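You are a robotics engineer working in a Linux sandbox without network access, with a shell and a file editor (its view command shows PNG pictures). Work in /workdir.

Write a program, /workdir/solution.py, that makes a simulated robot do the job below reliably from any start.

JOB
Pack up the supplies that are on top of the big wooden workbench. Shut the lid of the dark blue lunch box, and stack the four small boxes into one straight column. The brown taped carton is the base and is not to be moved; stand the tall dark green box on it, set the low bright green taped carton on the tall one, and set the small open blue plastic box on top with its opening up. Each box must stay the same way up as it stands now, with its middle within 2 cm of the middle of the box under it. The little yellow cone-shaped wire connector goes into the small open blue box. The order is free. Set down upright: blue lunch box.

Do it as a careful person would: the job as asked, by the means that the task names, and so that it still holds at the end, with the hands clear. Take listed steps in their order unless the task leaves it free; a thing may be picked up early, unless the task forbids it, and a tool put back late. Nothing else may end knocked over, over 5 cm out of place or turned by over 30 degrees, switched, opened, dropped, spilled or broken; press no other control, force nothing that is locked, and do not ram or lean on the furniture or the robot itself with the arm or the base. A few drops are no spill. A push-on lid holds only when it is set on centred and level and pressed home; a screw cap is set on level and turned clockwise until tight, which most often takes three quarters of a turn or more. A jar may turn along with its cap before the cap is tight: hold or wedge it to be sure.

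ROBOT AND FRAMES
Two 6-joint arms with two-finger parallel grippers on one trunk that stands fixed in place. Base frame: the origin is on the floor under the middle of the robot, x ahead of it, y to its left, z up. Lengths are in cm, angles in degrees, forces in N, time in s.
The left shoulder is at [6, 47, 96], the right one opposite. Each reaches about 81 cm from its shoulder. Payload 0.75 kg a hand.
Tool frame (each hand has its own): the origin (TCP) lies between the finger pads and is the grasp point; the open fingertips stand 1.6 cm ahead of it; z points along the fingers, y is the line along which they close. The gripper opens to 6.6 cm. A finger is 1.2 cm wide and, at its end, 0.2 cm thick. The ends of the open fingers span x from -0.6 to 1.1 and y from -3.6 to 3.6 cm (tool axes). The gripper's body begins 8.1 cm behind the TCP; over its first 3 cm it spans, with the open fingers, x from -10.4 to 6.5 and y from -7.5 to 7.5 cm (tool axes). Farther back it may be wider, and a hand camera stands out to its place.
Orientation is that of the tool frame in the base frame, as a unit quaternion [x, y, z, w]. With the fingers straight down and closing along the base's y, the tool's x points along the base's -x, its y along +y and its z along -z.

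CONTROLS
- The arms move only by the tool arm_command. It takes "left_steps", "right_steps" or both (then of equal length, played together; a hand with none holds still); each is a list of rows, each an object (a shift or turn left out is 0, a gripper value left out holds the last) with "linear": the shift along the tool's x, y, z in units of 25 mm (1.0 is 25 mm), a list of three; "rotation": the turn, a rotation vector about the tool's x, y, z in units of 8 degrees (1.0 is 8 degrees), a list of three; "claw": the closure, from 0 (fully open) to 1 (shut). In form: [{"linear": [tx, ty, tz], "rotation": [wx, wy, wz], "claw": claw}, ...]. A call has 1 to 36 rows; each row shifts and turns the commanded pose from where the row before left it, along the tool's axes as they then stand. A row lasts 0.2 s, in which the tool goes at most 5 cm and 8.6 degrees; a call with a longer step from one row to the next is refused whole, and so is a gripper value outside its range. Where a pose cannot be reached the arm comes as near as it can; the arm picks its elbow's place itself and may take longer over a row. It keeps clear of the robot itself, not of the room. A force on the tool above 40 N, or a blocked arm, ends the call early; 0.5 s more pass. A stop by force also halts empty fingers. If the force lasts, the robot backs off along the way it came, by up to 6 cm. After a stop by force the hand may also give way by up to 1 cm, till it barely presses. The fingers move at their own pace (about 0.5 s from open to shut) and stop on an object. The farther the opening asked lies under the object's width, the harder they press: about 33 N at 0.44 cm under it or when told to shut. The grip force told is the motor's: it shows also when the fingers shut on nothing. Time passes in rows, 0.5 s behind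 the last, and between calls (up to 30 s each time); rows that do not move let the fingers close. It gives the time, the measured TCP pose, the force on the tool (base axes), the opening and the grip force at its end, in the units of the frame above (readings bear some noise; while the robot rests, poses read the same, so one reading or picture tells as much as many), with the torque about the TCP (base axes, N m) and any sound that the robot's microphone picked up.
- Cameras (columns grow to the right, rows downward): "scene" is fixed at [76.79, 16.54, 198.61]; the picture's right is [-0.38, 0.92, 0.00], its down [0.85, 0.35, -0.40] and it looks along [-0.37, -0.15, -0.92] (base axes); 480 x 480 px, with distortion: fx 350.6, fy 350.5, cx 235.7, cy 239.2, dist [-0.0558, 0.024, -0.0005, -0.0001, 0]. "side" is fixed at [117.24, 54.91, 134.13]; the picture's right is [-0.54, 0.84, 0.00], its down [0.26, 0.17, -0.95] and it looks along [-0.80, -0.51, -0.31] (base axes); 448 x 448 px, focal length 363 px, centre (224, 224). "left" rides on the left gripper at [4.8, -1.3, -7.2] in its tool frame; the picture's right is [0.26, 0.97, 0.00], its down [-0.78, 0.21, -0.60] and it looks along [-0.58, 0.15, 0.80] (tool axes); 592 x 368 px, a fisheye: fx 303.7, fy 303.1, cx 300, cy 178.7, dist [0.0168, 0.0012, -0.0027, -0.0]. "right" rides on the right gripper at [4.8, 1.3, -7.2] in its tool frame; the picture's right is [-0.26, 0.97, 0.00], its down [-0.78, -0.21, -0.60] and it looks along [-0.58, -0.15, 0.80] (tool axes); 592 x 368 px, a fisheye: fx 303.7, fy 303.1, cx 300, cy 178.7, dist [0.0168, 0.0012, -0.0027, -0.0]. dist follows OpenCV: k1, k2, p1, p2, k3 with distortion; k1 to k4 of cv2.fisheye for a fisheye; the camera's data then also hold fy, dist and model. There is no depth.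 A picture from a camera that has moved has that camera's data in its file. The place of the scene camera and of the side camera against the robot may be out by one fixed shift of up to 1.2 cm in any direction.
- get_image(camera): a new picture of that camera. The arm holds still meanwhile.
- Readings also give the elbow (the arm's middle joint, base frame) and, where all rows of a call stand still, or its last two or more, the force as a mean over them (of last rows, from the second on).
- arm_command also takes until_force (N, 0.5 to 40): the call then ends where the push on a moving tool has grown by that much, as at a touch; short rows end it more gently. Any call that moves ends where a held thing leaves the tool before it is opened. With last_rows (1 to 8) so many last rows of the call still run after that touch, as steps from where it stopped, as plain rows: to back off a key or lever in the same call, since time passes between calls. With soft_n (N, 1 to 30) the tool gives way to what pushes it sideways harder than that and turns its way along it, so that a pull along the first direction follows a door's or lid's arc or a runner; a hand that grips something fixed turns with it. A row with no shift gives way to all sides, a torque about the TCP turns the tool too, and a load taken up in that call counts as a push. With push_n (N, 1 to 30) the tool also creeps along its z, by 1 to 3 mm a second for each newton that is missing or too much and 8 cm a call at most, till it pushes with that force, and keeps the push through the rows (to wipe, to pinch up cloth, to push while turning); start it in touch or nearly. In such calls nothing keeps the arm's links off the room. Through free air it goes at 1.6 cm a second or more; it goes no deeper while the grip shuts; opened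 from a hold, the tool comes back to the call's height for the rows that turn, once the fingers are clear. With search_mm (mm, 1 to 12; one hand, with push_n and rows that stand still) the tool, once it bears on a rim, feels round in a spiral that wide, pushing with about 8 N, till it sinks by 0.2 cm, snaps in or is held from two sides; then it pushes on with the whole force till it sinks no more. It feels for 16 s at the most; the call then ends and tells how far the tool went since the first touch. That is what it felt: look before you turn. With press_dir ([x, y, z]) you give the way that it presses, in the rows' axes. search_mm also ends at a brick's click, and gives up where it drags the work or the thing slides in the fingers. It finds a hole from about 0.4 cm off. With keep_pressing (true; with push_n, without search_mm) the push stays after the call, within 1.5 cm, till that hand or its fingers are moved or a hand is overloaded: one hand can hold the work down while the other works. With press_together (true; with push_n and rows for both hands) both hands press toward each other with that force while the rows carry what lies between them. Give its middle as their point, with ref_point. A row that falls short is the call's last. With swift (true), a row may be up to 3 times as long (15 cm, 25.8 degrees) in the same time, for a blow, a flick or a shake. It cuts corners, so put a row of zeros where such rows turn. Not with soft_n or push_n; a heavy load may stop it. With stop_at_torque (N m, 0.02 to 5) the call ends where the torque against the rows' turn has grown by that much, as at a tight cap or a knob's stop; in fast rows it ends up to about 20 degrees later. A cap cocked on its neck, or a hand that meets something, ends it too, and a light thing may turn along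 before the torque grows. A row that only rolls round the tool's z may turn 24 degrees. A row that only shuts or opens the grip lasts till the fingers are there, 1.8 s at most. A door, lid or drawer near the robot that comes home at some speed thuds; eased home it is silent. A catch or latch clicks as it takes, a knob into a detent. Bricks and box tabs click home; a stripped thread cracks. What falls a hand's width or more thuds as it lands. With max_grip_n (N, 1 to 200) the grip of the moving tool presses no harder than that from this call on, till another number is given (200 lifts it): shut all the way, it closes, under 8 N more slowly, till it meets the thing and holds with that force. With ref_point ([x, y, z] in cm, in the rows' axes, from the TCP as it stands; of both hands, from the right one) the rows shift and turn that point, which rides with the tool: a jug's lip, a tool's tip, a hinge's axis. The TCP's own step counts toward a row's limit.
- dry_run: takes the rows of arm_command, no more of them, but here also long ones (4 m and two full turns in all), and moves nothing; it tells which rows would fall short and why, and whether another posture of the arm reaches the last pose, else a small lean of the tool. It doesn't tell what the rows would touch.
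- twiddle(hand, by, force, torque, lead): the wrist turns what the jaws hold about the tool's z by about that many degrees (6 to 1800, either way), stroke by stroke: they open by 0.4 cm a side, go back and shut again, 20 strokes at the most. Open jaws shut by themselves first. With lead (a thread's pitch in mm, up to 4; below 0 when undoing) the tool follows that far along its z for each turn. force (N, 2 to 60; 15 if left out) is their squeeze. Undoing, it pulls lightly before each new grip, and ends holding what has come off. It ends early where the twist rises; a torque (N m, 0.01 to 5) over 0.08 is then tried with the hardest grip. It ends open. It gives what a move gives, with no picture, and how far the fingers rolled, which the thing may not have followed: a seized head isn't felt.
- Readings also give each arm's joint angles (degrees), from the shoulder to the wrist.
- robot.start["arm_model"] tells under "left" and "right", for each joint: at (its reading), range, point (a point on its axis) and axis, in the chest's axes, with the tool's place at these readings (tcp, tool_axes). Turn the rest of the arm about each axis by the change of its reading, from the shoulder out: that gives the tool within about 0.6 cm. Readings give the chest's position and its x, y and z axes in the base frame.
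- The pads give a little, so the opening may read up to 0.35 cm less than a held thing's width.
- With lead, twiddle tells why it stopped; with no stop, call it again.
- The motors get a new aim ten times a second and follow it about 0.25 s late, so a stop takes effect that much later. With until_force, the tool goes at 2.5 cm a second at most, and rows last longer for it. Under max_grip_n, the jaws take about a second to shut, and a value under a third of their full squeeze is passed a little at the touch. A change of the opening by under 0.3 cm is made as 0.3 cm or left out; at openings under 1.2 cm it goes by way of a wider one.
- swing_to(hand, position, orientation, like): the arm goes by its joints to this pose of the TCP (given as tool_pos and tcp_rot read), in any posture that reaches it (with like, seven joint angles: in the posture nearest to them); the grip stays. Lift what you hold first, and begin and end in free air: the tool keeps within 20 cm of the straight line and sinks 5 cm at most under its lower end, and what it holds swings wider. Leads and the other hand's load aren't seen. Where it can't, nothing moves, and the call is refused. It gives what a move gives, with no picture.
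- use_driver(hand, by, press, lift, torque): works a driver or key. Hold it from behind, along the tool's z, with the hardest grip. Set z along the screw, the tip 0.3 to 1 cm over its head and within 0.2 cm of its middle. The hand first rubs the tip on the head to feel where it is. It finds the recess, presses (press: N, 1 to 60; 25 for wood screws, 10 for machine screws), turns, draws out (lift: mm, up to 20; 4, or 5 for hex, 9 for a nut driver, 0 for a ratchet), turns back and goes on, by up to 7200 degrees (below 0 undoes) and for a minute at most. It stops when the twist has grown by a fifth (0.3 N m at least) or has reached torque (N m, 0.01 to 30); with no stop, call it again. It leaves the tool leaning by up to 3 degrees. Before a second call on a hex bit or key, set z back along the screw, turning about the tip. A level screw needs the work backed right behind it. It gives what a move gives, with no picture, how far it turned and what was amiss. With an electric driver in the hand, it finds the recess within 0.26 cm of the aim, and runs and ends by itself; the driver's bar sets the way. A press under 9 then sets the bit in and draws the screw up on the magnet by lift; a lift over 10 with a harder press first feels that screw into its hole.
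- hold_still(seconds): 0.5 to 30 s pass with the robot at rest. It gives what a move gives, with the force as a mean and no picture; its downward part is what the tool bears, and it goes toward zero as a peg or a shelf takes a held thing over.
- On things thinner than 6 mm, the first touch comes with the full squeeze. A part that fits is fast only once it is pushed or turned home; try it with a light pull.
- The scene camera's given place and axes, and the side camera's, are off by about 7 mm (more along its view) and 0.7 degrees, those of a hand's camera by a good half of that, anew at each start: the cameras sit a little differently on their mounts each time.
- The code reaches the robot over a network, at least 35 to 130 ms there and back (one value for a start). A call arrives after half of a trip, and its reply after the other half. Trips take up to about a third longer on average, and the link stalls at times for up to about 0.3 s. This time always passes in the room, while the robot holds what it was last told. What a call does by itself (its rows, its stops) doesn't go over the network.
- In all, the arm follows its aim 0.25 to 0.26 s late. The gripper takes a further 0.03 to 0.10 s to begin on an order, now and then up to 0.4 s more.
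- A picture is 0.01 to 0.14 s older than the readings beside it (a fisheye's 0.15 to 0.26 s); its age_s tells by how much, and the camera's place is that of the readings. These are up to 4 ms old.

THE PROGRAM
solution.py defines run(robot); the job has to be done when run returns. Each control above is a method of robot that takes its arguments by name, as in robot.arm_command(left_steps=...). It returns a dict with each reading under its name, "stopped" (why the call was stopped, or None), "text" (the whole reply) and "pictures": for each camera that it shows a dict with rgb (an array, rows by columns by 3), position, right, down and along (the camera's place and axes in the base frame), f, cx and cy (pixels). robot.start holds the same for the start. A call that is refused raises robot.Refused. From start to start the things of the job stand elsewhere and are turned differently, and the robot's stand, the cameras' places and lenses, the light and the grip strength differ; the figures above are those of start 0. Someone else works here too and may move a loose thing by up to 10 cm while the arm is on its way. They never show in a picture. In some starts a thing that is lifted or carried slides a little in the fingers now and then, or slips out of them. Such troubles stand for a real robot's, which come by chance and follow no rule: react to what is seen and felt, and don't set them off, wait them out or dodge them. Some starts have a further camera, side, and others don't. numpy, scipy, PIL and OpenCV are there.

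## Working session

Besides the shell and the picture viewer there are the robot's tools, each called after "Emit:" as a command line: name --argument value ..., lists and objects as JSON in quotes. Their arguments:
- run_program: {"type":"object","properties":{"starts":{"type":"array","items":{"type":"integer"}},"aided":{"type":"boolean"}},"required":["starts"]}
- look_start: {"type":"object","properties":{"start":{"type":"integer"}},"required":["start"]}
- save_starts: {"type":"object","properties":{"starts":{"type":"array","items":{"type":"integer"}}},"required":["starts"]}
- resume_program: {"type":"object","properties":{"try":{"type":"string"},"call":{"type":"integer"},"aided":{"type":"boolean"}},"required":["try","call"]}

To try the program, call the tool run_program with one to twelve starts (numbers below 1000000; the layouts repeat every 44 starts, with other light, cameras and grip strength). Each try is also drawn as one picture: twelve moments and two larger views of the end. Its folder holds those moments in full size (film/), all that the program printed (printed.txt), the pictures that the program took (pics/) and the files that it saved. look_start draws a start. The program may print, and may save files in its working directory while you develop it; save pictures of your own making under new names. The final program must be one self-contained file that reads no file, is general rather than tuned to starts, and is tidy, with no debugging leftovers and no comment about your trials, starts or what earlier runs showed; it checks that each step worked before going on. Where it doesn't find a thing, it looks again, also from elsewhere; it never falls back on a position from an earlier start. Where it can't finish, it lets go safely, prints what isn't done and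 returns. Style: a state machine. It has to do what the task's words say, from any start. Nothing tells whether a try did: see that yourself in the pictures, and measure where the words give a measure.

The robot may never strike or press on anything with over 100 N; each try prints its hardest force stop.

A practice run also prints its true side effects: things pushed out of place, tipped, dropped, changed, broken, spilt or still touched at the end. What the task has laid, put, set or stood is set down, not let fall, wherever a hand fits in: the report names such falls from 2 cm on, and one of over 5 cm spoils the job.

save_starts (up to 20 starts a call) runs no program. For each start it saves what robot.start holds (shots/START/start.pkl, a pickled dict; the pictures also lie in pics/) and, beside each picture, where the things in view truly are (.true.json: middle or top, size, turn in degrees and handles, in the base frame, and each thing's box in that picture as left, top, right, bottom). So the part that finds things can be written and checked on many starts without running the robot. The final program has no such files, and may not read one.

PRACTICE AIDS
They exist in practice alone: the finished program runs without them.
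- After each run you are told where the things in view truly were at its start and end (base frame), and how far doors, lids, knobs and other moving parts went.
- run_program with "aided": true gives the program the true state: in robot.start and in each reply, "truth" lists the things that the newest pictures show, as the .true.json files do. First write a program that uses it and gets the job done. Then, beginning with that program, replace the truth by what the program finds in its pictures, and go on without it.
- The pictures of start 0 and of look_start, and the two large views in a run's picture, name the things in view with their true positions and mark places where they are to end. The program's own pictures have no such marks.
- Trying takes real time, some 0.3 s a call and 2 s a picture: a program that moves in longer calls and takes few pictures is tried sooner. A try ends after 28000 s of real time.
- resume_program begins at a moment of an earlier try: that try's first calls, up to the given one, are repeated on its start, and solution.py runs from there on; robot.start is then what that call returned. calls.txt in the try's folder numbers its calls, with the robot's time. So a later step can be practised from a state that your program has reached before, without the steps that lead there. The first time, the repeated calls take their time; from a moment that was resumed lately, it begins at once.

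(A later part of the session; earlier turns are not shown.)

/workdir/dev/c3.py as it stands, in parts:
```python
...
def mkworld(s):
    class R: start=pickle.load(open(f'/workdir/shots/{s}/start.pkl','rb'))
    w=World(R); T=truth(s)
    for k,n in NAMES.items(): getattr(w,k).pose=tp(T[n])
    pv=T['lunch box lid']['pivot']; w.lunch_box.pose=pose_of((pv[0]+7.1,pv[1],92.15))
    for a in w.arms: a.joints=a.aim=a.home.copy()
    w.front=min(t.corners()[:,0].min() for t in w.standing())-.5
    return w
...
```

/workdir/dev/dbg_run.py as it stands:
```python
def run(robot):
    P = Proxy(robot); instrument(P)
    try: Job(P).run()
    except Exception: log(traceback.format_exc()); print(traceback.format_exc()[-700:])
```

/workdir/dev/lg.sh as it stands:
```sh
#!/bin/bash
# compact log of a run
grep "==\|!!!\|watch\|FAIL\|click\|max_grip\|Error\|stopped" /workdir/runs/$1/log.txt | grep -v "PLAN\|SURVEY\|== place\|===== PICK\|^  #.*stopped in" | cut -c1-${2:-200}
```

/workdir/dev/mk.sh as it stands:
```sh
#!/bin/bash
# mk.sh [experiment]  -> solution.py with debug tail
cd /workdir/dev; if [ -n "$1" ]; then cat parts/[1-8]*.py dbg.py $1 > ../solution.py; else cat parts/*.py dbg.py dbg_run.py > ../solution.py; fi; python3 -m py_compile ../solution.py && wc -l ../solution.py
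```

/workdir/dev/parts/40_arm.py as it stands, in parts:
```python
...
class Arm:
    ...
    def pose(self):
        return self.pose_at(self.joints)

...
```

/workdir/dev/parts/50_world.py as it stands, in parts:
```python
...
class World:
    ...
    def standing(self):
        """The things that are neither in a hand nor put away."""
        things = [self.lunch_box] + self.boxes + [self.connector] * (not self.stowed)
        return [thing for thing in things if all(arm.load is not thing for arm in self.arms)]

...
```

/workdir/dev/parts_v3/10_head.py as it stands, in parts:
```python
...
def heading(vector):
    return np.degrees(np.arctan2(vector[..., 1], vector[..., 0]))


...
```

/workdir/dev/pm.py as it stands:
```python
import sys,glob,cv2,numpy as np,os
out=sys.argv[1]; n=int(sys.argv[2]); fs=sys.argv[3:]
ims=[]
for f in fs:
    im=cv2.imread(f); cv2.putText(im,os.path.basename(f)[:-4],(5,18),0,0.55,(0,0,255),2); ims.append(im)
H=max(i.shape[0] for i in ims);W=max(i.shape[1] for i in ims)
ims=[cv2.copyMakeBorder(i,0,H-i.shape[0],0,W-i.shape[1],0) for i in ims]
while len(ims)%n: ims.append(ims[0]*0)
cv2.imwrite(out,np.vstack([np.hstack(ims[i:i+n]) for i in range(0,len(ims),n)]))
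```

```bash
cd /workdir/dev; cat lay.py | head -30; python3 lay.py 41 2>&1 | tail; python3 -c "
from c3 import *
w=mkworld(41)
for t in w.standing(): print(t.name,t.middle,heading(t.pose[:3,0]))"
```

```text
from c3 import *
def laydraw(w,s,sc=4):
    im=np.full((45*sc+60,130*sc,3),255,np.uint8); P=lambda p:np.int32(np.c_[(65-p[:,1])*sc,(85-p[:,0])*sc])
    for t,col in zip([w.lunch_box]+w.boxes+[w.connector],[(0,0,120),(160,110,50),(0,70,0),(0,220,0),(60,120,255),(230,200,0)]):
        cv2.fillConvexPoly(im,cv2.convexHull(P(t.corners())),col)
    for x in(50,60,70): cv2.line(im,(0,(85-x)*sc),(20,(85-x)*sc),(0,0,0)); cv2.putText(im,str(x),(22,(85-x)*sc),0,.35,(0,0,0))
    for y in(-47,0,47): cv2.line(im,((65-y)*sc,45*sc+20),((65-y)*sc,45*sc+40),(255,0,0))
    cv2.putText(im,str(s),(5,15),0,.6,(0,0,0),2); cv2.rectangle(im,(0,0),(im.shape[1]-1,im.shape[0]-1),(0,0,0)); return im
if __name__=='__main__':
    cv2.imwrite('a.png',tile([laydraw(mkworld(int(s)),s) for s in sys.argv[1:]],3)[...,::-1])
lunch box [ 59.   -34.    92.15] 0.0
brown carton [56.7 15.6 93. ] 82.0
tall dark green box [ 69.  -10.6  97.5] 0.0
bright green carton [67.6 17.8 92. ] 0.0
open blue box [57.5 32.5 93.5] 0.0
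wire connector [70.5 31.  91.2] -103.0
```

```bash
cd /workdir/dev; ./mk.sh; df -h /workdir | tail -1; du -sh /workdir/runs
```

```text
2139 ../solution.py
/dev/vda        252G  3.1G   79G   4% /
1.4G	/workdir/runs
```

Emit:
run_program --starts '[49,85,4,11,19,29]' --aided true

```text
start 49: the program ran to its end; ended at 751 s after 395 calls; force stops 1, the hardest at 40 N; side effects: none; picture: runs/029_start49/film.png
truly, at the start (base frame, cm): lunch box lid middle [47.8, -34.0, 101.0], turned to 105.0 degrees (shut 0.0, open 105.0); screw box middle [58.5, -3.6, 97.5], turned 0.0 degrees; box of cabinet screws middle [57.4, 7.9, 93.0], turned 112.0 degrees; box of brads middle [69.3, 9.7, 92.0], turned 0.0 degrees; wall box middle [66.7, 42.8, 93.5], turned 0.0 degrees; wire connector middle [58.8, 26.2, 91.2], turned 49.0 degrees
truly, at the end (base frame, cm): lunch box lid middle [59.1, -34.0, 96.7], turned to -0.0 degrees (shut 0.0, open 105.0); screw box middle [57.9, 12.8, 103.5], turned 45.0 degrees; box of cabinet screws middle [57.7, 13.1, 93.0], turned 112.0 degrees; box of brads middle [58.1, 13.1, 113.0], turned 1.0 degrees; wall box middle [58.0, 13.4, 118.5], turned -19.0 degrees; wire connector middle [58.7, 12.9, 116.6], turned 93.0 degrees
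truly, parts that move: lunch box lid turns from 0 (shut) to 105 (open) degrees: 105 at the start, -0 to 105 on the way, -0 at the end; hanging cleat first screw slides from 0 (shut) to 18 (open) mm: 0 at the start, 0 to 0 on the way, 0 at the end; hanging cleat second screw slides from 0 (shut) to 18 (open) mm: 0 at the start, 0 to 0 on the way, 0 at the end; heat gun switch turns from 0 (shut) to 50 (open) degrees: -0 at the start, -0 to -0 on the way, -0 at the end
PULL: the bright green carton did not follow the finger
The job is done.

start 85: the program ran to its end; ended at 709 s after 394 calls; force stops 25, the hardest at 40 N; side effects: none; picture: runs/029_start85/film.png
truly, at the start (base frame, cm): lunch box lid middle [47.8, -34.0, 101.0], turned to 105.0 degrees (shut 0.0, open 105.0); screw box middle [69.0, -10.6, 97.5], turned 0.0 degrees; box of cabinet screws middle [56.7, 15.6, 93.0], turned 82.0 degrees; box of brads middle [67.6, 17.8, 92.0], turned 0.0 degrees; wall box middle [57.5, 32.5, 93.5], turned 0.0 degrees; wire connector middle [70.5, 31.0, 91.2], turned -103.0 degrees; lunch box middle [59.0, -34.0, 92.1], turned 90.0 degrees
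truly, at the end (base frame, cm): lunch box lid middle [58.7, -34.1, 96.7], turned to -0.0 degrees (shut 0.0, open 105.0); screw box middle [56.3, 15.5, 103.5], turned -84.0 degrees; box of cabinet screws middle [56.7, 15.6, 93.0], turned 82.0 degrees; box of brads middle [56.4, 15.7, 113.0], turned -68.0 degrees; wall box middle [56.4, 15.9, 118.5], turned -59.0 degrees; wire connector middle [56.0, 14.9, 116.0], turned 109.0 degrees; lunch box middle [58.4, -34.1, 92.2], turned 90.0 degrees
truly, parts that move: lunch box lid turns from 0 (shut) to 105 (open) degrees: 105 at the start, -0 to 105 on the way, -0 at the end; hanging cleat first screw slides from 0 (shut) to 18 (open) mm: 0 at the start, 0 to 0 on the way, 0 at the end; hanging cleat second screw slides from 0 (shut) to 18 (open) mm: 0 at the start, 0 to 0 on the way, 0 at the end; heat gun switch turns from 0 (shut) to 50 (open) degrees: -0 at the start, -0 to -0 on the way, -0 at the end
The job is done.

start 4: the program ran to its end; ended at 1043 s after 548 calls; force stops 0; side effects: none; picture: runs/029_start4/film.png
truly, at the start (base frame, cm): lunch box lid middle [42.8, -39.0, 101.0], turned to 105.0 degrees (shut 0.0, open 105.0); screw box middle [63.9, -10.2, 97.5], turned 0.0 degrees; box of cabinet screws middle [52.0, -11.8, 93.0], turned -118.0 degrees; box of brads middle [60.8, 7.6, 92.0], turned 0.0 degrees; wall box middle [66.8, 34.6, 93.5], turned 0.0 degrees; wire connector middle [65.2, 20.4, 91.2], turned 21.0 degrees
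truly, at the end (base frame, cm): lunch box lid middle [54.1, -39.0, 96.7], turned to -0.0 degrees (shut 0.0, open 105.0); screw box middle [52.0, -11.8, 103.5], turned 61.0 degrees; box of cabinet screws middle [52.0, -11.8, 93.0], turned -118.0 degrees; box of brads middle [52.1, -12.3, 113.0], turned 62.0 degrees; wall box middle [52.3, -12.6, 118.5], turned 63.0 degrees; wire connector middle [54.4, -10.6, 116.0], turned 13.0 degrees; lunch box middle [53.9, -39.0, 92.2], turned 90.0 degrees
truly, parts that move: lunch box lid turns from 0 (shut) to 105 (open) degrees: 105 at the start, -0 to 105 on the way, -0 at the end; hanging cleat first screw slides from 0 (shut) to 18 (open) mm: 0 at the start, 0 to 0 on the way, 0 at the end; hanging cleat second screw slides from 0 (shut) to 18 (open) mm: 0 at the start, 0 to 0 on the way, 0 at the end; voltage pen power button slides from 0 (shut) to 3 (open) mm: -0 at the start, -0 to -0 on the way, -0 at the end; heat gun switch turns from 0 (shut) to 50 (open) degrees: -0 at the start, -0 to -0 on the way, -0 at the end
The job is done.

start 11: the program ran to its end; ended at 814 s after 468 calls; force stops 0; side effects: none; picture: runs/029_start11/film.png
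truly, at the start (base frame, cm): lunch box lid middle [47.8, -34.0, 101.0], turned to 105.0 degrees (shut 0.0, open 105.0); screw box middle [55.2, -10.0, 97.5], turned 0.0 degrees; box of cabinet screws middle [57.9, 9.9, 93.0], turned 53.0 degrees; box of brads middle [64.0, 23.2, 92.0], turned 0.0 degrees; wall box middle [58.0, 52.9, 93.5], turned 0.0 degrees; wire connector middle [53.6, 26.4, 91.2], turned -81.0 degrees
truly, at the end (base frame, cm): lunch box lid middle [59.1, -34.1, 96.7], turned to -0.0 degrees (shut 0.0, open 105.0); screw box middle [57.7, 9.7, 103.5], turned 54.0 degrees; box of cabinet screws middle [57.9, 9.9, 93.0], turned 53.0 degrees; box of brads middle [58.0, 10.0, 113.0], turned -29.0 degrees; wall box middle [2.4, -144.0, 3.5], turned -70.0 degrees; lunch box middle [58.8, -34.1, 92.2], turned 90.0 degrees
truly, parts that move: lunch box lid turns from 0 (shut) to 105 (open) degrees: 105 at the start, -0 to 105 on the way, -0 at the end; hanging cleat second screw slides from 0 (shut) to 18 (open) mm: 0 at the start, 0 to 0 on the way, 0 at the end
PICK: the bright green carton slipped out of the fingers
PICK: the bright green carton does not show in front of the fingers
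STACK: the open blue box does not show where it should be
SEARCH: the open blue box is not to be found
SEARCH: the open blue box is not to be found
SEARCH: the open blue box is not to be found
Not done: the open blue box was not found

start 19: the program ran to its end; ended at 637 s after 363 calls; force stops 1, the hardest at 40 N; side effects: none; picture: runs/029_start19/film.png
truly, at the start (base frame, cm): lunch box lid middle [42.8, -49.0, 101.0], turned to 105.0 degrees (shut 0.0, open 105.0); screw box middle [59.0, -31.5, 97.5], turned 0.0 degrees; box of cabinet screws middle [65.2, -8.4, 93.0], turned 60.0 degrees; box of brads middle [49.9, 6.8, 92.0], turned 0.0 degrees; wall box middle [63.8, 24.3, 93.5], turned 0.0 degrees; wire connector middle [60.5, 14.9, 91.2], turned -14.0 degrees
truly, at the end (base frame, cm): lunch box lid middle [54.1, -49.0, 96.7], turned to -0.0 degrees (shut 0.0, open 105.0); screw box middle [64.9, -8.4, 103.5], turned 53.0 degrees; box of cabinet screws middle [65.2, -8.4, 93.0], turned 60.0 degrees; box of brads middle [64.9, -8.8, 113.0], turned 36.0 degrees; wall box middle [65.0, -9.0, 118.5], turned 36.0 degrees; wire connector middle [66.3, -8.3, 116.6], turned -78.0 degrees; lunch box middle [53.9, -49.0, 92.2], turned 90.0 degrees
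truly, parts that move: lunch box lid turns from 0 (shut) to 105 (open) degrees: 105 at the start, -0 to 105 on the way, -0 at the end; hanging cleat second screw slides from 0 (shut) to 18 (open) mm: 0 at the start, 0 to 0 on the way, 0 at the end; heat gun switch turns from 0 (shut) to 50 (open) degrees: -0 at the start, -0 to -0 on the way, -0 at the end; hanging cleat first screw slides from 0 (shut) to 18 (open) mm: 0 at the start, 0 to 0 on the way, 0 at the end; voltage pen power button slides from 0 (shut) to 3 (open) mm: -0 at the start, -0 to -0 on the way, -0 at the end
PICK: the wire connector does not show in front of the fingers
The job is done.

start 29: the program ran to its end; ended at 554 s after 303 calls; force stops 0; side effects: none; picture: runs/029_start29/film.png
truly, at the start (base frame, cm): lunch box lid middle [42.8, -29.0, 101.0], turned to 105.0 degrees (shut 0.0, open 105.0); screw box middle [60.0, -2.6, 97.5], turned 0.0 degrees; box of cabinet screws middle [54.3, 13.7, 93.0], turned -90.0 degrees; box of brads middle [58.7, 24.3, 92.0], turned 0.0 degrees; wall box middle [50.6, 44.2, 93.5], turned 0.0 degrees; wire connector middle [61.6, 37.5, 91.2], turned 65.0 degrees; lunch box middle [54.0, -29.0, 92.1], turned 90.0 degrees
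truly, at the end (base frame, cm): lunch box lid middle [54.2, -29.0, 96.7], turned to -0.0 degrees (shut 0.0, open 105.0); screw box middle [54.3, 13.6, 103.5], turned 60.0 degrees; box of cabinet screws middle [54.3, 13.7, 93.0], turned -90.0 degrees; box of brads middle [54.1, 13.9, 112.9], turned -76.0 degrees; wall box middle [54.1, 14.2, 118.4], turned -36.0 degrees; wire connector middle [53.9, 14.1, 116.5], turned 68.0 degrees; lunch box middle [53.9, -29.0, 92.2], turned 90.0 degrees
truly, parts that move: lunch box lid turns from 0 (shut) to 105 (open) degrees: 105 at the start, -0 to 105 on the way, -0 at the end; hanging cleat first screw slides from 0 (shut) to 18 (open) mm: 0 at the start, 0 to 0 on the way, 0 at the end; hanging cleat second screw slides from 0 (shut) to 18 (open) mm: 0 at the start, 0 to 0 on the way, 0 at the end
PICK: the bright green carton does not show in front of the fingers
The job is done.
```

```bash
cd /workdir/dev; ./lg.sh 029_start11 220 | head -80
```

```text
===== ALIGN cpu 4
===== LID cpu 6
  #19 t39 r 2 [ 30.65 -51.37 121.88] q [-10 -26  86   1 100   0] F [6 1 4] w 0.0 14.0 {'max_grip_n': 10}  
    == touched at 0.1 above goal (3.5,)
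  #30 t71 r 5 [ 62.17 -32.99  99.51] q [17 28 67 -9 59 19] F [12  3 22] w 0.0 14.3   ['heard: click']
== left wire connector pitch 90 [-0.3  0.   0.8] gate 5.0 None None
  #47 t103 l 2 [53.57 26.08 92.63] q [ 23  37  61   2  84 145] F [-6  4  2] w 1.15 9.0 {'max_grip_n': 10}  
===== STOW cpu 10
    == spilt False count 0 truth [59.2, 53.6, 91.6] yaw -113.0 tilt 0 truth [58.0, 53.0, 93.5] yaw -1.0 tilt 0
== right tall dark green box pitch 12 [-2.23  0.    3.5 ] gate 5.7 (array([ 57.05,   9.63, 103.5 ]), 55) brown carton
  #85 t175 r 2 [ 52.6   -9.49 100.64] q [ 53  28  91 -98  50 117] F [-5 -4  2] w 5.84 23.8 {'max_grip_n': 25}  
===== STACK cpu 18
    watch off [-1.59 -3.31  4.93] lean 1.5 d25 el24 ERR prior [ 0.3  -0.17  0.  ] seen [0.24 0.1  0.16] fused [0.31 0.1  0.13] tilt 2
    watch off [-0.22 -0.02  1.21] lean 0.7 d26 el32 ERR prior [0.31 0.15 0.23] seen [0.04 0.16 0.06] fused [0.11 0.16 0.01] tilt 1
    == touched at -0.1 above goal ()
    watch off [-0.1  -0.03 -0.09] lean 0.6 d27 el34 ERR prior [ 0.07  0.24 -0.09] seen [-0.07  0.2  -0.04] fused [ 0.01  0.2  -0.09] tilt 0
    watch off [-0.11  0.04  0.03] lean 0.3 d27 el34 ERR prior [0.01 0.2  0.  ] seen [-0.12  0.25  0.09] fused [-0.04  0.25  0.03] tilt 0
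== left bright green carton pitch 32 [-2.4  0.   0.9] gate 6.4 (array([ 56.93,   9.67, 113.  ]), -57) tall dark green box
  #141 t263 l 2 [62.08 23.87 93.  ] q [ 30  29  92 -77  26  96] F [-10   7   3] w 4.9 18.5 {'max_grip_n': 20}  
!!!! the bright green carton slipped out of the fingers
===== RECOVER cpu 24
===== ALIGN cpu 25
== left bright green carton pitch 32 [-2.4  0.   0.9] gate 6.4 (array([ 56.93,   9.67, 113.  ]), -12) tall dark green box
    sight left bright green carton FAIL err [ 0.2   0.11 -0.27  2.7   0.56 -0.8  -1.44 -1.29 -0.05] rel [-8.95 -0.21  4.81] truth [57.8, 22.9, 92.0] yaw 0.0 tilt 0
!!!! the bright green carton does not show in front of the fingers
===== RECOVER cpu 28
===== ALIGN cpu 29
== left bright green carton pitch 32 [-0.   0.   0.9] gate 7.3 (array([ 56.93,   9.67, 113.  ]), -27) tall dark green box
  #185 t363 l 2 [58.16 23.58 92.87] q [ 34  24 100 -83  28 104] F [-8  5  4] w 4.9 18.9 {'max_grip_n': 20}  
===== STACK cpu 33
    watch off [-2.92  2.39  4.33] lean 0.3 d32 el3 ERR prior [-0.43  0.14 -0.11] seen [-0.1  -0.04  0.11] fused [-0.3  -0.04  0.13] tilt 0
    watch off [ 0.03 -0.12  1.24] lean 0.4 d33 el9 ERR prior [-0.2  -0.03  0.15] seen [-0.06 -0.16 -0.07] fused [-0.17 -0.16 -0.06] tilt 0
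    == touched at -0.3 above goal ()
    watch off [ 0.19  0.05 -0.31] lean 2.2 d34 el11 ERR prior [-0.19 -0.27 -0.25] seen [-0.16 -0.3  -0.31] fused [-0.18 -0.3  -0.31] tilt 0
    watch off [-0.36 -0.46 -0.02] lean 5.6 d33 el11 ERR prior [-0.13 -0.21  0.  ] seen [-0.86 -0.38 -0.02] fused [-0.86 -0.38 -0.02] tilt 0
== left open blue box pitch 24 [-1.28  0.    0.7 ] gate 7.6 (array([ 57.1,   9.8, 118.5]), -27) bright green carton
  #238 t458 l 2 [57.19 54.06 94.34] q [-12  13 122 -27 -24  21] F [-9 -2  1] w 5.63 12.7 {'max_grip_n': 15}  
===== STACK cpu 47
    watch off [-2.89  2.29  3.71] lean 0.3 d28 el-4 ERR prior [-0.36  0.39  0.8 ] seen [-0.3   0.01  0.  ] fused [-0.28  0.01  0.01] tilt 0
    watch off [-0.02 -0.09  1.34] lean 0.3 d28 el1 ERR prior [-0.14 -0.12  0.12] seen [-0.15 -0.13 -0.06] fused [-0.14 -0.13 -0.06] tilt 0
    == touched at -0.3 above goal ()
    watch off [ 2.13  0.43 -0.2 ] lean 0.6 d30 el3 ERR prior [-0.14 -0.15 -0.31] seen [ 1.7  -1.12 -0.2 ] fused [ 1.7  -1.12 -0.2 ] tilt 0
    watch off [-1.63 -2.12  0.84] lean 1.3 d26 el2 ERR prior [2.32 0.13 0.98] seen [-0.29 -0.3   0.14] fused [-0.29 -0.3   0.14] tilt 1
    watch off [ 1.2  -0.68  1.16] lean 8.4 d29 el1 ERR prior [-0.74 -0.18  0.1 ] seen [-0.13 -1.42 -0.14] fused [-0.13 -1.42 -0.14] tilt 0
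    watch off [0.84 1.47 2.16] lean 6.7 d30 el-1 ERR prior [-0.15 -1.46 -0.24] seen [ 1.46 -0.99  0.36] fused [ 1.46 -0.99  0.36] tilt 8
    watch off [ 0.44 -0.33  1.07] lean 2.0 d28 el1 ERR prior [ 1.97 -0.01  0.25] seen [ 2.17 -0.46 -0.13] fused [ 2.17 -0.46 -0.13] tilt 2
    == touched at -0.2 above goal ()
    watch off [ 0.12  0.58 -1.38] lean 0.5 d29 el6 ERR prior [ 1.66 -1.16 -0.23] seen [ 3.41 -0.87 -1.45] fused [ 2.23 -0.85 -1.38] tilt 1
    watch off [0.51 0.07 2.66] lean 3.8 d29 el-2 ERR prior [ 2.29 -0.82 -1.36] seen [ 3.78 -1.05 -0.24] fused [ 2.81 -1.05 -0.24] tilt 1
    watch off [0.43 0.36 1.8 ] lean 8.0 d29 el-0 ERR prior [ 2.85 -1.01 -0.26] seen [ 3.59 -0.99 -0.  ] fused [ 3.59 -0.99 -0.  ] tilt 4
    watch off [ 0.9  -0.19  2.18] lean 2.0 d29 el-1 ERR prior [ 3.63 -0.66 -0.49] seen [ 5.52 -1.26 -0.21] fused [ 4.3  -1.29 -0.22] tilt 6
    watch off [-0.02  0.22  0.96] lean 3.6 d28 el1 ERR prior [ 4.29 -1.31 -0.03] seen [ 4.74 -1.18 -0.54] fused [ 4.45 -1.18 -0.54] tilt 4
    == touched at -0.5 above goal ()
    watch off [-0.19 -0.06 -0.42] lean 11.1 d28 el4 ERR prior [ 4.51 -1.21 -0.35] seen [ 4.42 -1.24 -0.32] fused [ 4.42 -1.24 -0.32] tilt 1
!!!! the open blue box does not show where it should be
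===== RECOVER cpu 86
===== SEARCH cpu 88
!!!! the open blue box is not to be found
===== RECOVER cpu 92
===== SEARCH cpu 93
!!!! the open blue box is not to be found
===== RECOVER cpu 97
===== SEARCH cpu 99
!!!! the open blue box is not to be found
===== FINISH cpu 103
```

```bash
cd /workdir/dev; ./lg.sh 029_start49 200 | head -70; grep -n "survey brown" ../runs/029_start49/log.txt | cut -c1-170
```

```text
===== ALIGN cpu 4
===== LID cpu 5
  #33 t50 r 2 [ 30.6  -51.5  121.94] q [-10 -26  85   0 101   0] F [4 0 3] w 0.0 0.5 {'max_grip_n': 10}  
    == touched at 0.1 above goal (3.5,)
  #42 t77 r 5 [ 61.05 -33.91  99.33] q [16 25 72 -7 57 19] F [ 6  0 15] w 0.0 0.6   ['heard: click']
== left open blue box pitch 40 [-0.   0.   0.7] gate 9.0 (array([55.92, 45.  , 93.5 ]), -45) None
  #57 t118 l 2 [66.93 42.7  94.07] q [  5  27  89 -16  15  19] F [-13   0   2] w 5.64 13.7 {'max_grip_n': 15}  
===== SET_ASIDE cpu 22
    == touched at -3.6 above goal (7,)
== left wire connector pitch 70 [-0.02  0.01  0.85] gate 5.0 None None
  #83 t178 l 2 [58.9  26.33 91.98] q [ 27  38  62 -18  70  60] F [ 1 -1  6] w 1.34 9.2 {'max_grip_n': 10}  
===== STOW cpu 25
    == spilt False count 0 truth [58.3, 44.5, 91.6] yaw 68.0 tilt 0 truth [57.9, 45.2, 93.5] yaw -44.0 tilt 0
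===== PULL cpu 45
== left bright green carton pitch 30 [-1.95  3.8   1.66] gate 4.8 (array([68.2 , 16.35, 92.  ]), 0) None
===== PULL cpu 63
== left bright green carton pitch 30 [-3.04  3.26  1.66] gate 4.8 (array([70.48, 19.81, 92.  ]), -30) None
!!!! the bright green carton did not follow the finger
===== RECOVER cpu 68
===== ALIGN cpu 69
===== PULL cpu 83
== left bright green carton pitch 30 [-3.04  3.26  1.66] gate 4.8 (array([70.48, 19.81, 92.  ]), -30) None
== right tall dark green box pitch 12 [-3.35  0.    3.5 ] gate 4.6 (array([ 56.61,  13.13, 103.5 ]), 45) brown carton
  #244 t470 r 2 [ 55.27  -4.02 100.58] q [ 55  40  69 -87  53 107] F [-8 -8  3] w 5.86 23.7 {'max_grip_n': 25}  
===== STACK cpu 93
    watch off [-2.62 -3.69  4.46] lean 0.6 d26 el24 ERR prior [-0.24  0.36 -0.15] seen [ 0.07 -0.01  0.12] fused [-0.02 -0.01  0.16] tilt 0
    watch off [-0.04  0.1   1.1 ] lean 0.3 d27 el31 ERR prior [ 0.08 -0.12  0.27] seen [-0.12  0.06  0.01] fused [-0.1   0.06 -0.  ] tilt 0
  #271 t502 r swing_to [ 55.53  10.38 107.23] q [ 51  48  42 -28  14  32] F [3 7 2] w 5.86 23.5  stopped (right hand): the force on the tool passed its limit at 40 N (the readings are from after the s
!!!! the right arm stopped: stopped (right hand): the force on the tool passed its limit at 40 N (the readings are from after the stop); the commanded pose is now the measured one
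    == touched at 0.0 above goal ()
    watch off [ 0.19 -0.21 -0.1 ] lean 0.1 d28 el33 ERR prior [-0.04  0.09  0.03] seen [ 0.03  0.07 -0.15] fused [-0.06  0.07 -0.1 ] tilt 0
    watch off [ 0.2  -0.14 -0.12] lean 0.3 d28 el33 ERR prior [-0.06  0.07  0.  ] seen [-0.05  0.13 -0.15] fused [-0.1   0.13 -0.12] tilt 0
== left bright green carton pitch 28 [-2.4  0.   0.9] gate 6.2 (array([ 56.81,  13.01, 113.  ]), 1) tall dark green box
  #303 t554 l 2 [68.82 18.92 92.88] q [ 15  47  62  69  37 -86] F [-13   5   3] w 4.92 18.9 {'max_grip_n': 20}  
===== STACK cpu 102
    watch off [-3.75  2.36  4.65] lean 0.7 d29 el-8 ERR prior [ 0.01 -0.25 -0.16] seen [-0.07  0.16  0.15] fused [-0.04  0.16  0.15] tilt 1
    watch off [ 0.12 -0.36  1.16] lean 0.5 d29 el-1 ERR prior [-0.1   0.32  0.31] seen [-0.32 -0.06 -0.04] fused [-0.17 -0.06 -0.04] tilt 1
    == touched at -0.2 above goal ()
    watch off [ 0.1   0.01 -0.18] lean 0.6 d29 el2 ERR prior [-0.18 -0.03 -0.14] seen [-0.25 -0.07 -0.17] fused [-0.21 -0.07 -0.18] tilt 0
    watch off [ 0.07 -0.07  0.  ] lean 0.3 d29 el2 ERR prior [-0.21 -0.07  0.  ] seen [-0.43 -0.1   0.01] fused [-0.28 -0.1   0.  ] tilt 0
== left open blue box pitch 24 [-1.28  0.    0.7 ] gate 7.6 (array([ 56.89,  12.96, 118.5 ]), -15) bright green carton
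  #356 t640 l 2 [57.01 45.72 94.13] q [ -17   22  109   89   53 -124] F [-12  -4   2] w 5.64 14.3 {'max_grip_n': 15}  
===== STACK cpu 107
    watch off [-2.05  2.15  4.14] lean 1.9 d29 el-5 ERR prior [0.26 0.02 0.04] seen [ 0.9  -1.13 -0.06] fused [ 0.9  -1.13 -0.06] tilt 2
    watch off [-1.24  0.39  1.45] lean 0.8 d28 el0 ERR prior [ 0.36 -1.39 -0.14] seen [-0.18 -0.11 -0.15] fused [-0.18 -0.11 -0.15] tilt 1
    watch off [-0.01  0.04  1.42] lean 0.8 d28 el1 ERR prior [-0.02 -0.19  0.02] seen [-0.3  -0.25 -0.08] fused [-0.11 -0.25 -0.08] tilt 1
    == touched at -0.2 above goal ()
    watch off [-0.19  0.03 -0.1 ] lean 0.7 d28 el4 ERR prior [-0.04 -0.2  -0.22] seen [-0.65 -0.14 -0.07] fused [-0.25 -0.14 -0.1 ] tilt 0
    watch off [ 1.34 -0.52  0.28] lean 4.2 d29 el3 ERR prior [-0.24 -0.15  0.  ] seen [ 0.55 -1.56  0.28] fused [ 0.55 -1.56  0.28] tilt 0
===== CHECK cpu 124
    == pile tall dark green box [ 0.08 -0.25  0.  ] truth [57.9, 12.8, 103.5] yaw 45.0 tilt 0
    == pile bright green carton [0.36 0.18 0.  ] truth [58.1, 13.1, 113.0] yaw 1.0 tilt 0
    == pile open blue box [-0.17  0.38  0.  ] truth [58.0, 13.4, 118.5] yaw -19.0 tilt 0
===== FINISH cpu 133
22:    survey brown carton (array([56.34,  7.96, 93.  ]), -68) truth [57.4, 7.9, 93.0] yaw 112.0 tilt 0
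79:    survey brown carton (array([56.34,  7.96, 93.  ]), -68) truth [57.4, 7.9, 93.0] yaw 112.0 tilt 0
140:    survey brown carton (array([56.34,  7.96, 93.  ]), -68) truth [57.4, 7.9, 93.0] yaw 112.0 tilt 0
214:    survey brown carton (array([56.34,  7.96, 93.  ]), -68) truth [57.4, 7.9, 93.0] yaw 112.0 tilt 0
268:    survey brown carton (array([56.61, 13.13, 93.  ]), -68) truth [57.7, 13.1, 93.0] yaw 112.0 tilt 0
334:    survey brown carton (array([56.61, 13.13, 93.  ]), -68) truth [57.7, 13.1, 93.0] yaw 112.0 tilt 0
423:    survey brown carton (array([56.61, 13.13, 93.  ]), -68) truth [57.7, 13.1, 93.0] yaw 112.0 tilt 0
537:    survey brown carton (array([56.61, 13.14, 93.  ]), -68) truth [57.7, 13.1, 93.0] yaw 112.0 tilt 0
633:    survey brown carton (array([56.61, 13.14, 93.  ]), -68) truth [57.7, 13.1, 93.0] yaw 112.0 tilt 0
718:    survey brown carton (array([56.61, 13.14, 93.  ]), -68) truth [57.7, 13.1, 93.0] yaw 112.0 tilt 0
```

View /workdir/runs/029_start11/film.png

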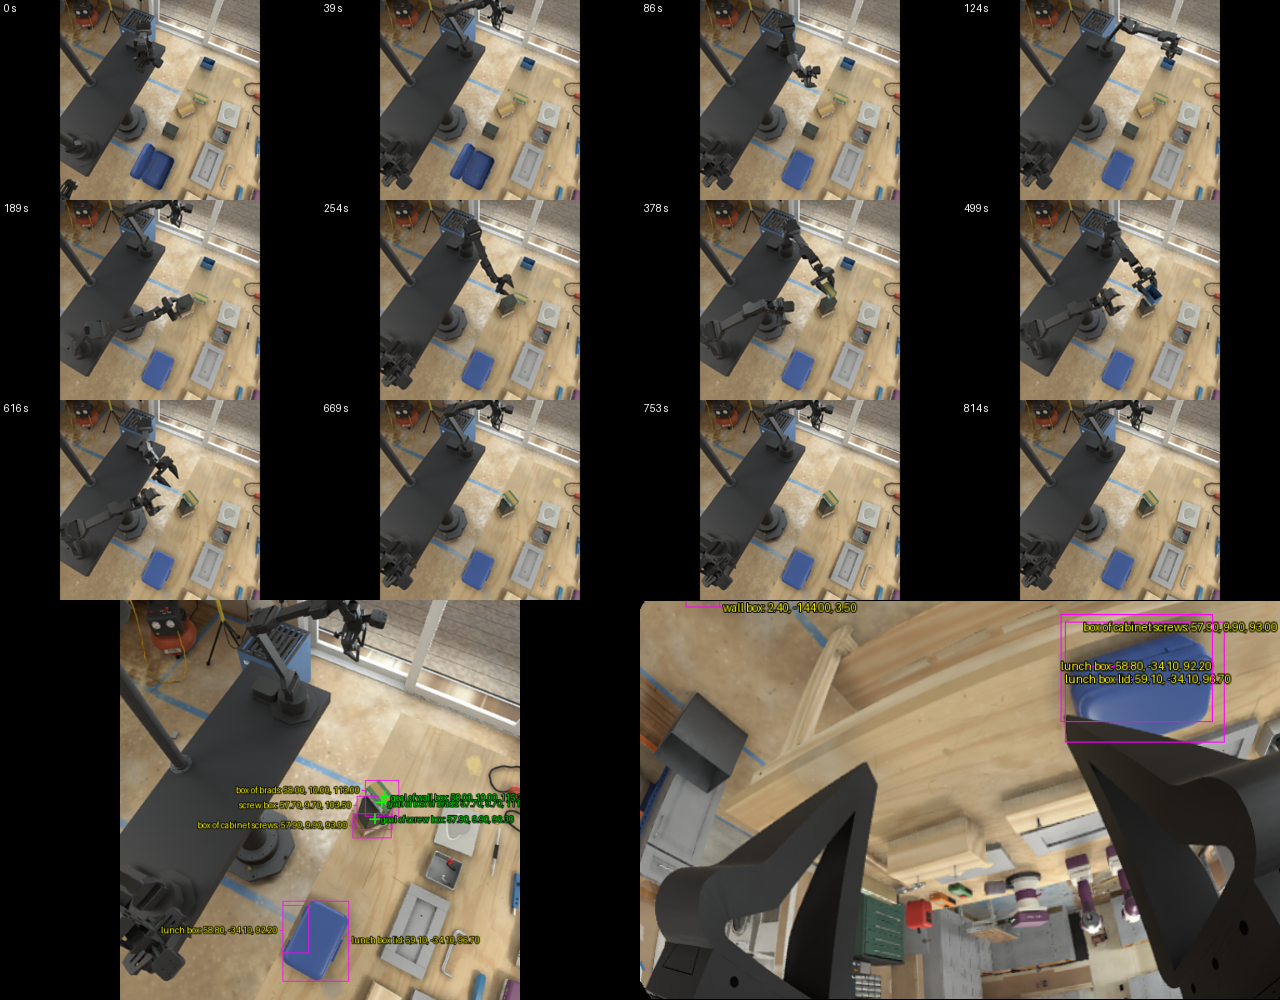

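```bash
cd /workdir/dev; awk '/#238 t458/{f=1} f' ../runs/029_start11/log.txt | grep "fit\|watch\|touched\|!!!" | cut -c1-150 | head -60; ls ../runs/029_start11/fit*.jpg | tail -30 | tr '\n' ' '
```

```text
    fit [9. 5. 4.] #248 f0.75 s1.00 o0.72 x0.6 pose [ 57.1   9.8 113. ] yaw-27.3 lean0.0 cam [-0.07  0.16 -0.13 -0.17  0.44  0.08]
    fit [9.5 5.7 7. ] #249 f0.97 s0.71 o0.86 x1.1 pose [ 54.2   12.07 122.2 ] yaw-26.8 lean0.4 cam [0. 0. 0. 0. 0. 0.]
    watch off [-2.89  2.29  3.71] lean 0.3 d28 el-4 ERR prior [-0.36  0.39  0.8 ] seen [-0.3   0.01  0.  ] fused [-0.28  0.01  0.01] tilt 0
    fit [9.5 5.7 7. ] #256 f0.89 s0.72 o0.71 x0.2 pose [ 57.08   9.7  119.84] yaw-27.1 lean0.4 cam [0. 0. 0. 0. 0. 0.]
    fit [9.5 5.7 7. ] #256 f0.89 s0.72 o0.71 x0.1 pose [ 57.07   9.7  119.84] yaw-27.2 lean0.3 cam [0. 0. 0. 0. 0. 0.]
    watch off [-0.02 -0.09  1.34] lean 0.3 d28 el1 ERR prior [-0.14 -0.12  0.12] seen [-0.15 -0.13 -0.06] fused [-0.14 -0.13 -0.06] tilt 0
    == touched at -0.3 above goal ()
    fit [9.5 5.7 7. ] #262 f0.88 s0.72 o0.61 x0.5 pose [ 57.1    9.67 118.25] yaw-27.4 lean0.3 cam [0. 0. 0. 0. 0. 0.]
    fit [9.5 5.7 7. ] #262 f0.97 s0.71 o0.78 x3.0 pose [ 59.23  10.23 118.3 ] yaw-57.3 lean0.6 cam [0. 0. 0. 0. 0. 0.]
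    watch off [ 2.13  0.43 -0.2 ] lean 0.6 d30 el3 ERR prior [-0.14 -0.15 -0.31] seen [ 1.7  -1.12 -0.2 ] fused [ 1.7  -1.12 -0.2 ] tilt 0
    fit [9.5 5.7 7. ] #280 f0.92 s0.81 o0.60 x2.3 pose [ 56.07   8.88 118.98] yaw-27.2 lean1.2 cam [0. 0. 0. 0. 0. 0.]
    fit [9.5 5.7 7. ] #280 f0.90 s0.77 o0.82 x3.2 pose [ 55.47   7.68 119.34] yaw1.4 lean1.3 cam [0. 0. 0. 0. 0. 0.]
    watch off [-1.63 -2.12  0.84] lean 1.3 d26 el2 ERR prior [2.32 0.13 0.98] seen [-0.29 -0.3   0.14] fused [-0.29 -0.3   0.14] tilt 1
    fit [9.5 5.7 7. ] #293 f0.86 s0.76 o0.62 x0.6 pose [ 57.36   9.9  120.02] yaw-26.4 lean0.4 cam [0. 0. 0. 0. 0. 0.]
    fit [9.5 5.7 7. ] #293 f0.84 s0.79 o0.69 x1.3 pose [ 58.3    9.12 119.66] yaw-27.0 lean8.4 cam [0. 0. 0. 0. 0. 0.]
    watch off [ 1.2  -0.68  1.16] lean 8.4 d29 el1 ERR prior [-0.74 -0.18  0.1 ] seen [-0.13 -1.42 -0.14] fused [-0.13 -1.42 -0.14] tilt 0
    fit [9.5 5.7 7. ] #299 f0.85 s0.77 o0.66 x2.5 pose [ 56.93  10.2  119.9 ] yaw-26.7 lean7.2 cam [0. 0. 0. 0. 0. 0.]
    fit [9.5 5.7 7. ] #299 f0.96 s0.74 o0.67 x2.4 pose [ 57.94  11.27 120.66] yaw-49.8 lean6.7 cam [0. 0. 0. 0. 0. 0.]
    watch off [0.84 1.47 2.16] lean 6.7 d30 el-1 ERR prior [-0.15 -1.46 -0.24] seen [ 1.46 -0.99  0.36] fused [ 1.46 -0.99  0.36] tilt 8
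    fit [9.5 5.7 7. ] #310 f0.91 s0.76 o0.60 x2.1 pose [ 57.4    9.65 119.59] yaw-25.2 lean5.0 cam [0. 0. 0. 0. 0. 0.]
    fit [9.5 5.7 7. ] #310 f0.90 s0.74 o0.71 x1.4 pose [ 57.54   9.47 119.57] yaw-11.7 lean2.0 cam [0. 0. 0. 0. 0. 0.]
    watch off [ 0.44 -0.33  1.07] lean 2.0 d28 el1 ERR prior [ 1.97 -0.01  0.25] seen [ 2.17 -0.46 -0.13] fused [ 2.17 -0.46 -0.13] tilt 2
    == touched at -0.2 above goal ()
    fit [9.5 5.7 7. ] #322 f0.99 s0.66 o0.70 x3.0 pose [ 58.1   11.17 117.05] yaw-30.8 lean0.7 cam [0. 0. 0. 0. 0. 0.]
    fit [9.5 5.7 7. ] #322 f0.95 s0.67 o0.68 x2.4 pose [ 58.35  10.82 117.3 ] yaw-4.0 lean0.6 cam [0. 0. 0. 0. 0. 0.]
    watch off [ 0.12  0.58 -1.38] lean 0.5 d29 el6 ERR prior [ 1.66 -1.16 -0.23] seen [ 3.41 -0.87 -1.45] fused [ 2.23 -0.85 -1.38] tilt 1
    fit [9.5 5.7 7. ] #331 f0.97 s0.77 o0.76 x2.9 pose [ 58.33  10.5  121.16] yaw-29.6 lean5.3 cam [0. 0. 0. 0. 0. 0.]
    fit [9.5 5.7 7. ] #331 f0.92 s0.75 o0.63 x4.4 pose [ 57.28  10.04 122.19] yaw-35.5 lean51.5 cam [0. 0. 0. 0. 0. 0.]
    watch off [0.51 0.07 2.66] lean 3.8 d29 el-2 ERR prior [ 2.29 -0.82 -1.36] seen [ 3.78 -1.05 -0.24] fused [ 2.81 -1.05 -0.24] tilt 1
    fit [9.5 5.7 7. ] #336 f0.97 s0.75 o0.75 x2.5 pose [ 57.36  10.02 119.71] yaw-28.9 lean7.1 cam [0. 0. 0. 0. 0. 0.]
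    fit [9.5 5.7 7. ] #336 f0.99 s0.75 o0.77 x1.0 pose [ 57.53  10.15 120.3 ] yaw-31.8 lean8.0 cam [0. 0. 0. 0. 0. 0.]
    watch off [0.43 0.36 1.8 ] lean 8.0 d29 el-0 ERR prior [ 2.85 -1.01 -0.26] seen [ 3.59 -0.99 -0.  ] fused [ 3.59 -0.99 -0.  ] tilt 4
    fit [9.5 5.7 7. ] #347 f0.93 s0.77 o0.84 x3.1 pose [ 58.92  10.42 120.69] yaw-29.9 lean5.2 cam [0. 0. 0. 0. 0. 0.]
    watch off [ 0.9  -0.19  2.18] lean 2.0 d29 el-1 ERR prior [ 3.63 -0.66 -0.49] seen [ 5.52 -1.26 -0.21] fused [ 4.3  -1.29 -0.22] tilt 6
    fit [9.5 5.7 7. ] #352 f0.95 s0.78 o0.83 x2.8 pose [ 57.3   10.22 119.46] yaw-27.9 lean7.9 cam [0. 0. 0. 0. 0. 0.]
    watch off [-0.02  0.22  0.96] lean 3.6 d28 el1 ERR prior [ 4.29 -1.31 -0.03] seen [ 4.74 -1.18 -0.54] fused [ 4.45 -1.18 -0.54] tilt 4
    == touched at -0.5 above goal ()
    fit [9.5 5.7 7. ] #358 f0.95 s0.75 o0.69 x1.8 pose [ 56.27   9.36 118.03] yaw-25.2 lean4.4 cam [0. 0. 0. 0. 0. 0.]
    fit [9.5 5.7 7. ] #358 f0.97 s0.68 o0.80 x1.0 pose [ 56.91   9.73 118.08] yaw-32.5 lean11.1 cam [0. 0. 0. 0. 0. 0.]
    watch off [-0.19 -0.06 -0.42] lean 11.1 d28 el4 ERR prior [ 4.51 -1.21 -0.35] seen [ 4.42 -1.24 -0.32] fused [ 4.42 -1.24 -0.32] tilt 1
    fit [9.5 5.7 7. ] #371 f0.03 s1.00 o0.04 x1.0 pose [ 57.37  10.32 118.6 ] yaw-32.5 lean0.6 cam [0. 0. 0. 0. 0. 0.]
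    fit [9.5 5.7 7. ] #371 f0.02 s1.00 o0.06 x1.3 pose [ 57.73  10.63 118.27] yaw-32.8 lean10.1 cam [0. 0. 0. 0. 0. 0.]
!!!! the open blue box does not show where it should be
!!!! the open blue box is not to be found
!!!! the open blue box is not to be found
!!!! the open blue box is not to be found
../runs/029_start11/fit157.jpg ../runs/029_start11/fit160.jpg ../runs/029_start11/fit165.jpg ../runs/029_start11/fit172.jpg ../runs/029_start11/fit178.jpg ../runs/029_start11/fit181.jpg ../runs/029_start11/fit183.jpg ../runs/029_start11/fit194.jpg ../runs/029_start11/fit195.jpg ../runs/029_start11/fit205.jpg ../runs/029_start11/fit211.jpg ../runs/029_start11/fit214.jpg ../runs/029_start11/fit223.jpg ../runs/029_start11/fit232.jpg ../runs/029_start11/fit236.jpg ../runs/029_start11/fit248.jpg ../runs/029_start11/fit249.jpg ../runs/029_start11/fit256.jpg ../runs/029_start11/fit262.jpg ../runs/029_start11/fit280.jpg ../runs/029_start11/fit293.jpg ../runs/029_start11/fit299.jpg ../runs/029_start11/fit310.jpg ../runs/029_start11/fit322.jpg ../runs/029_start11/fit331.jpg ../runs/029_start11/fit336.jpg ../runs/029_start11/fit347.jpg ../runs/029_start11/fit352.jpg ../runs/029_start11/fit358.jpg ../runs/029_start11/fit371.jpg 
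```

```bash
cd /workdir/dev; R=../runs/029_start11; python3 pm.py a.png 3 $R/fit248.jpg $R/fit249.jpg $R/fit256.jpg $R/fit262.jpg $R/fit293.jpg $R/fit347.jpg $R/fit214.jpg $R/fit358.jpg ../runs/029_start49/$(ls ../runs/029_start49 | grep 'fit.*jpg' | tail -7 | head -1)
```

```text
(no output)
```

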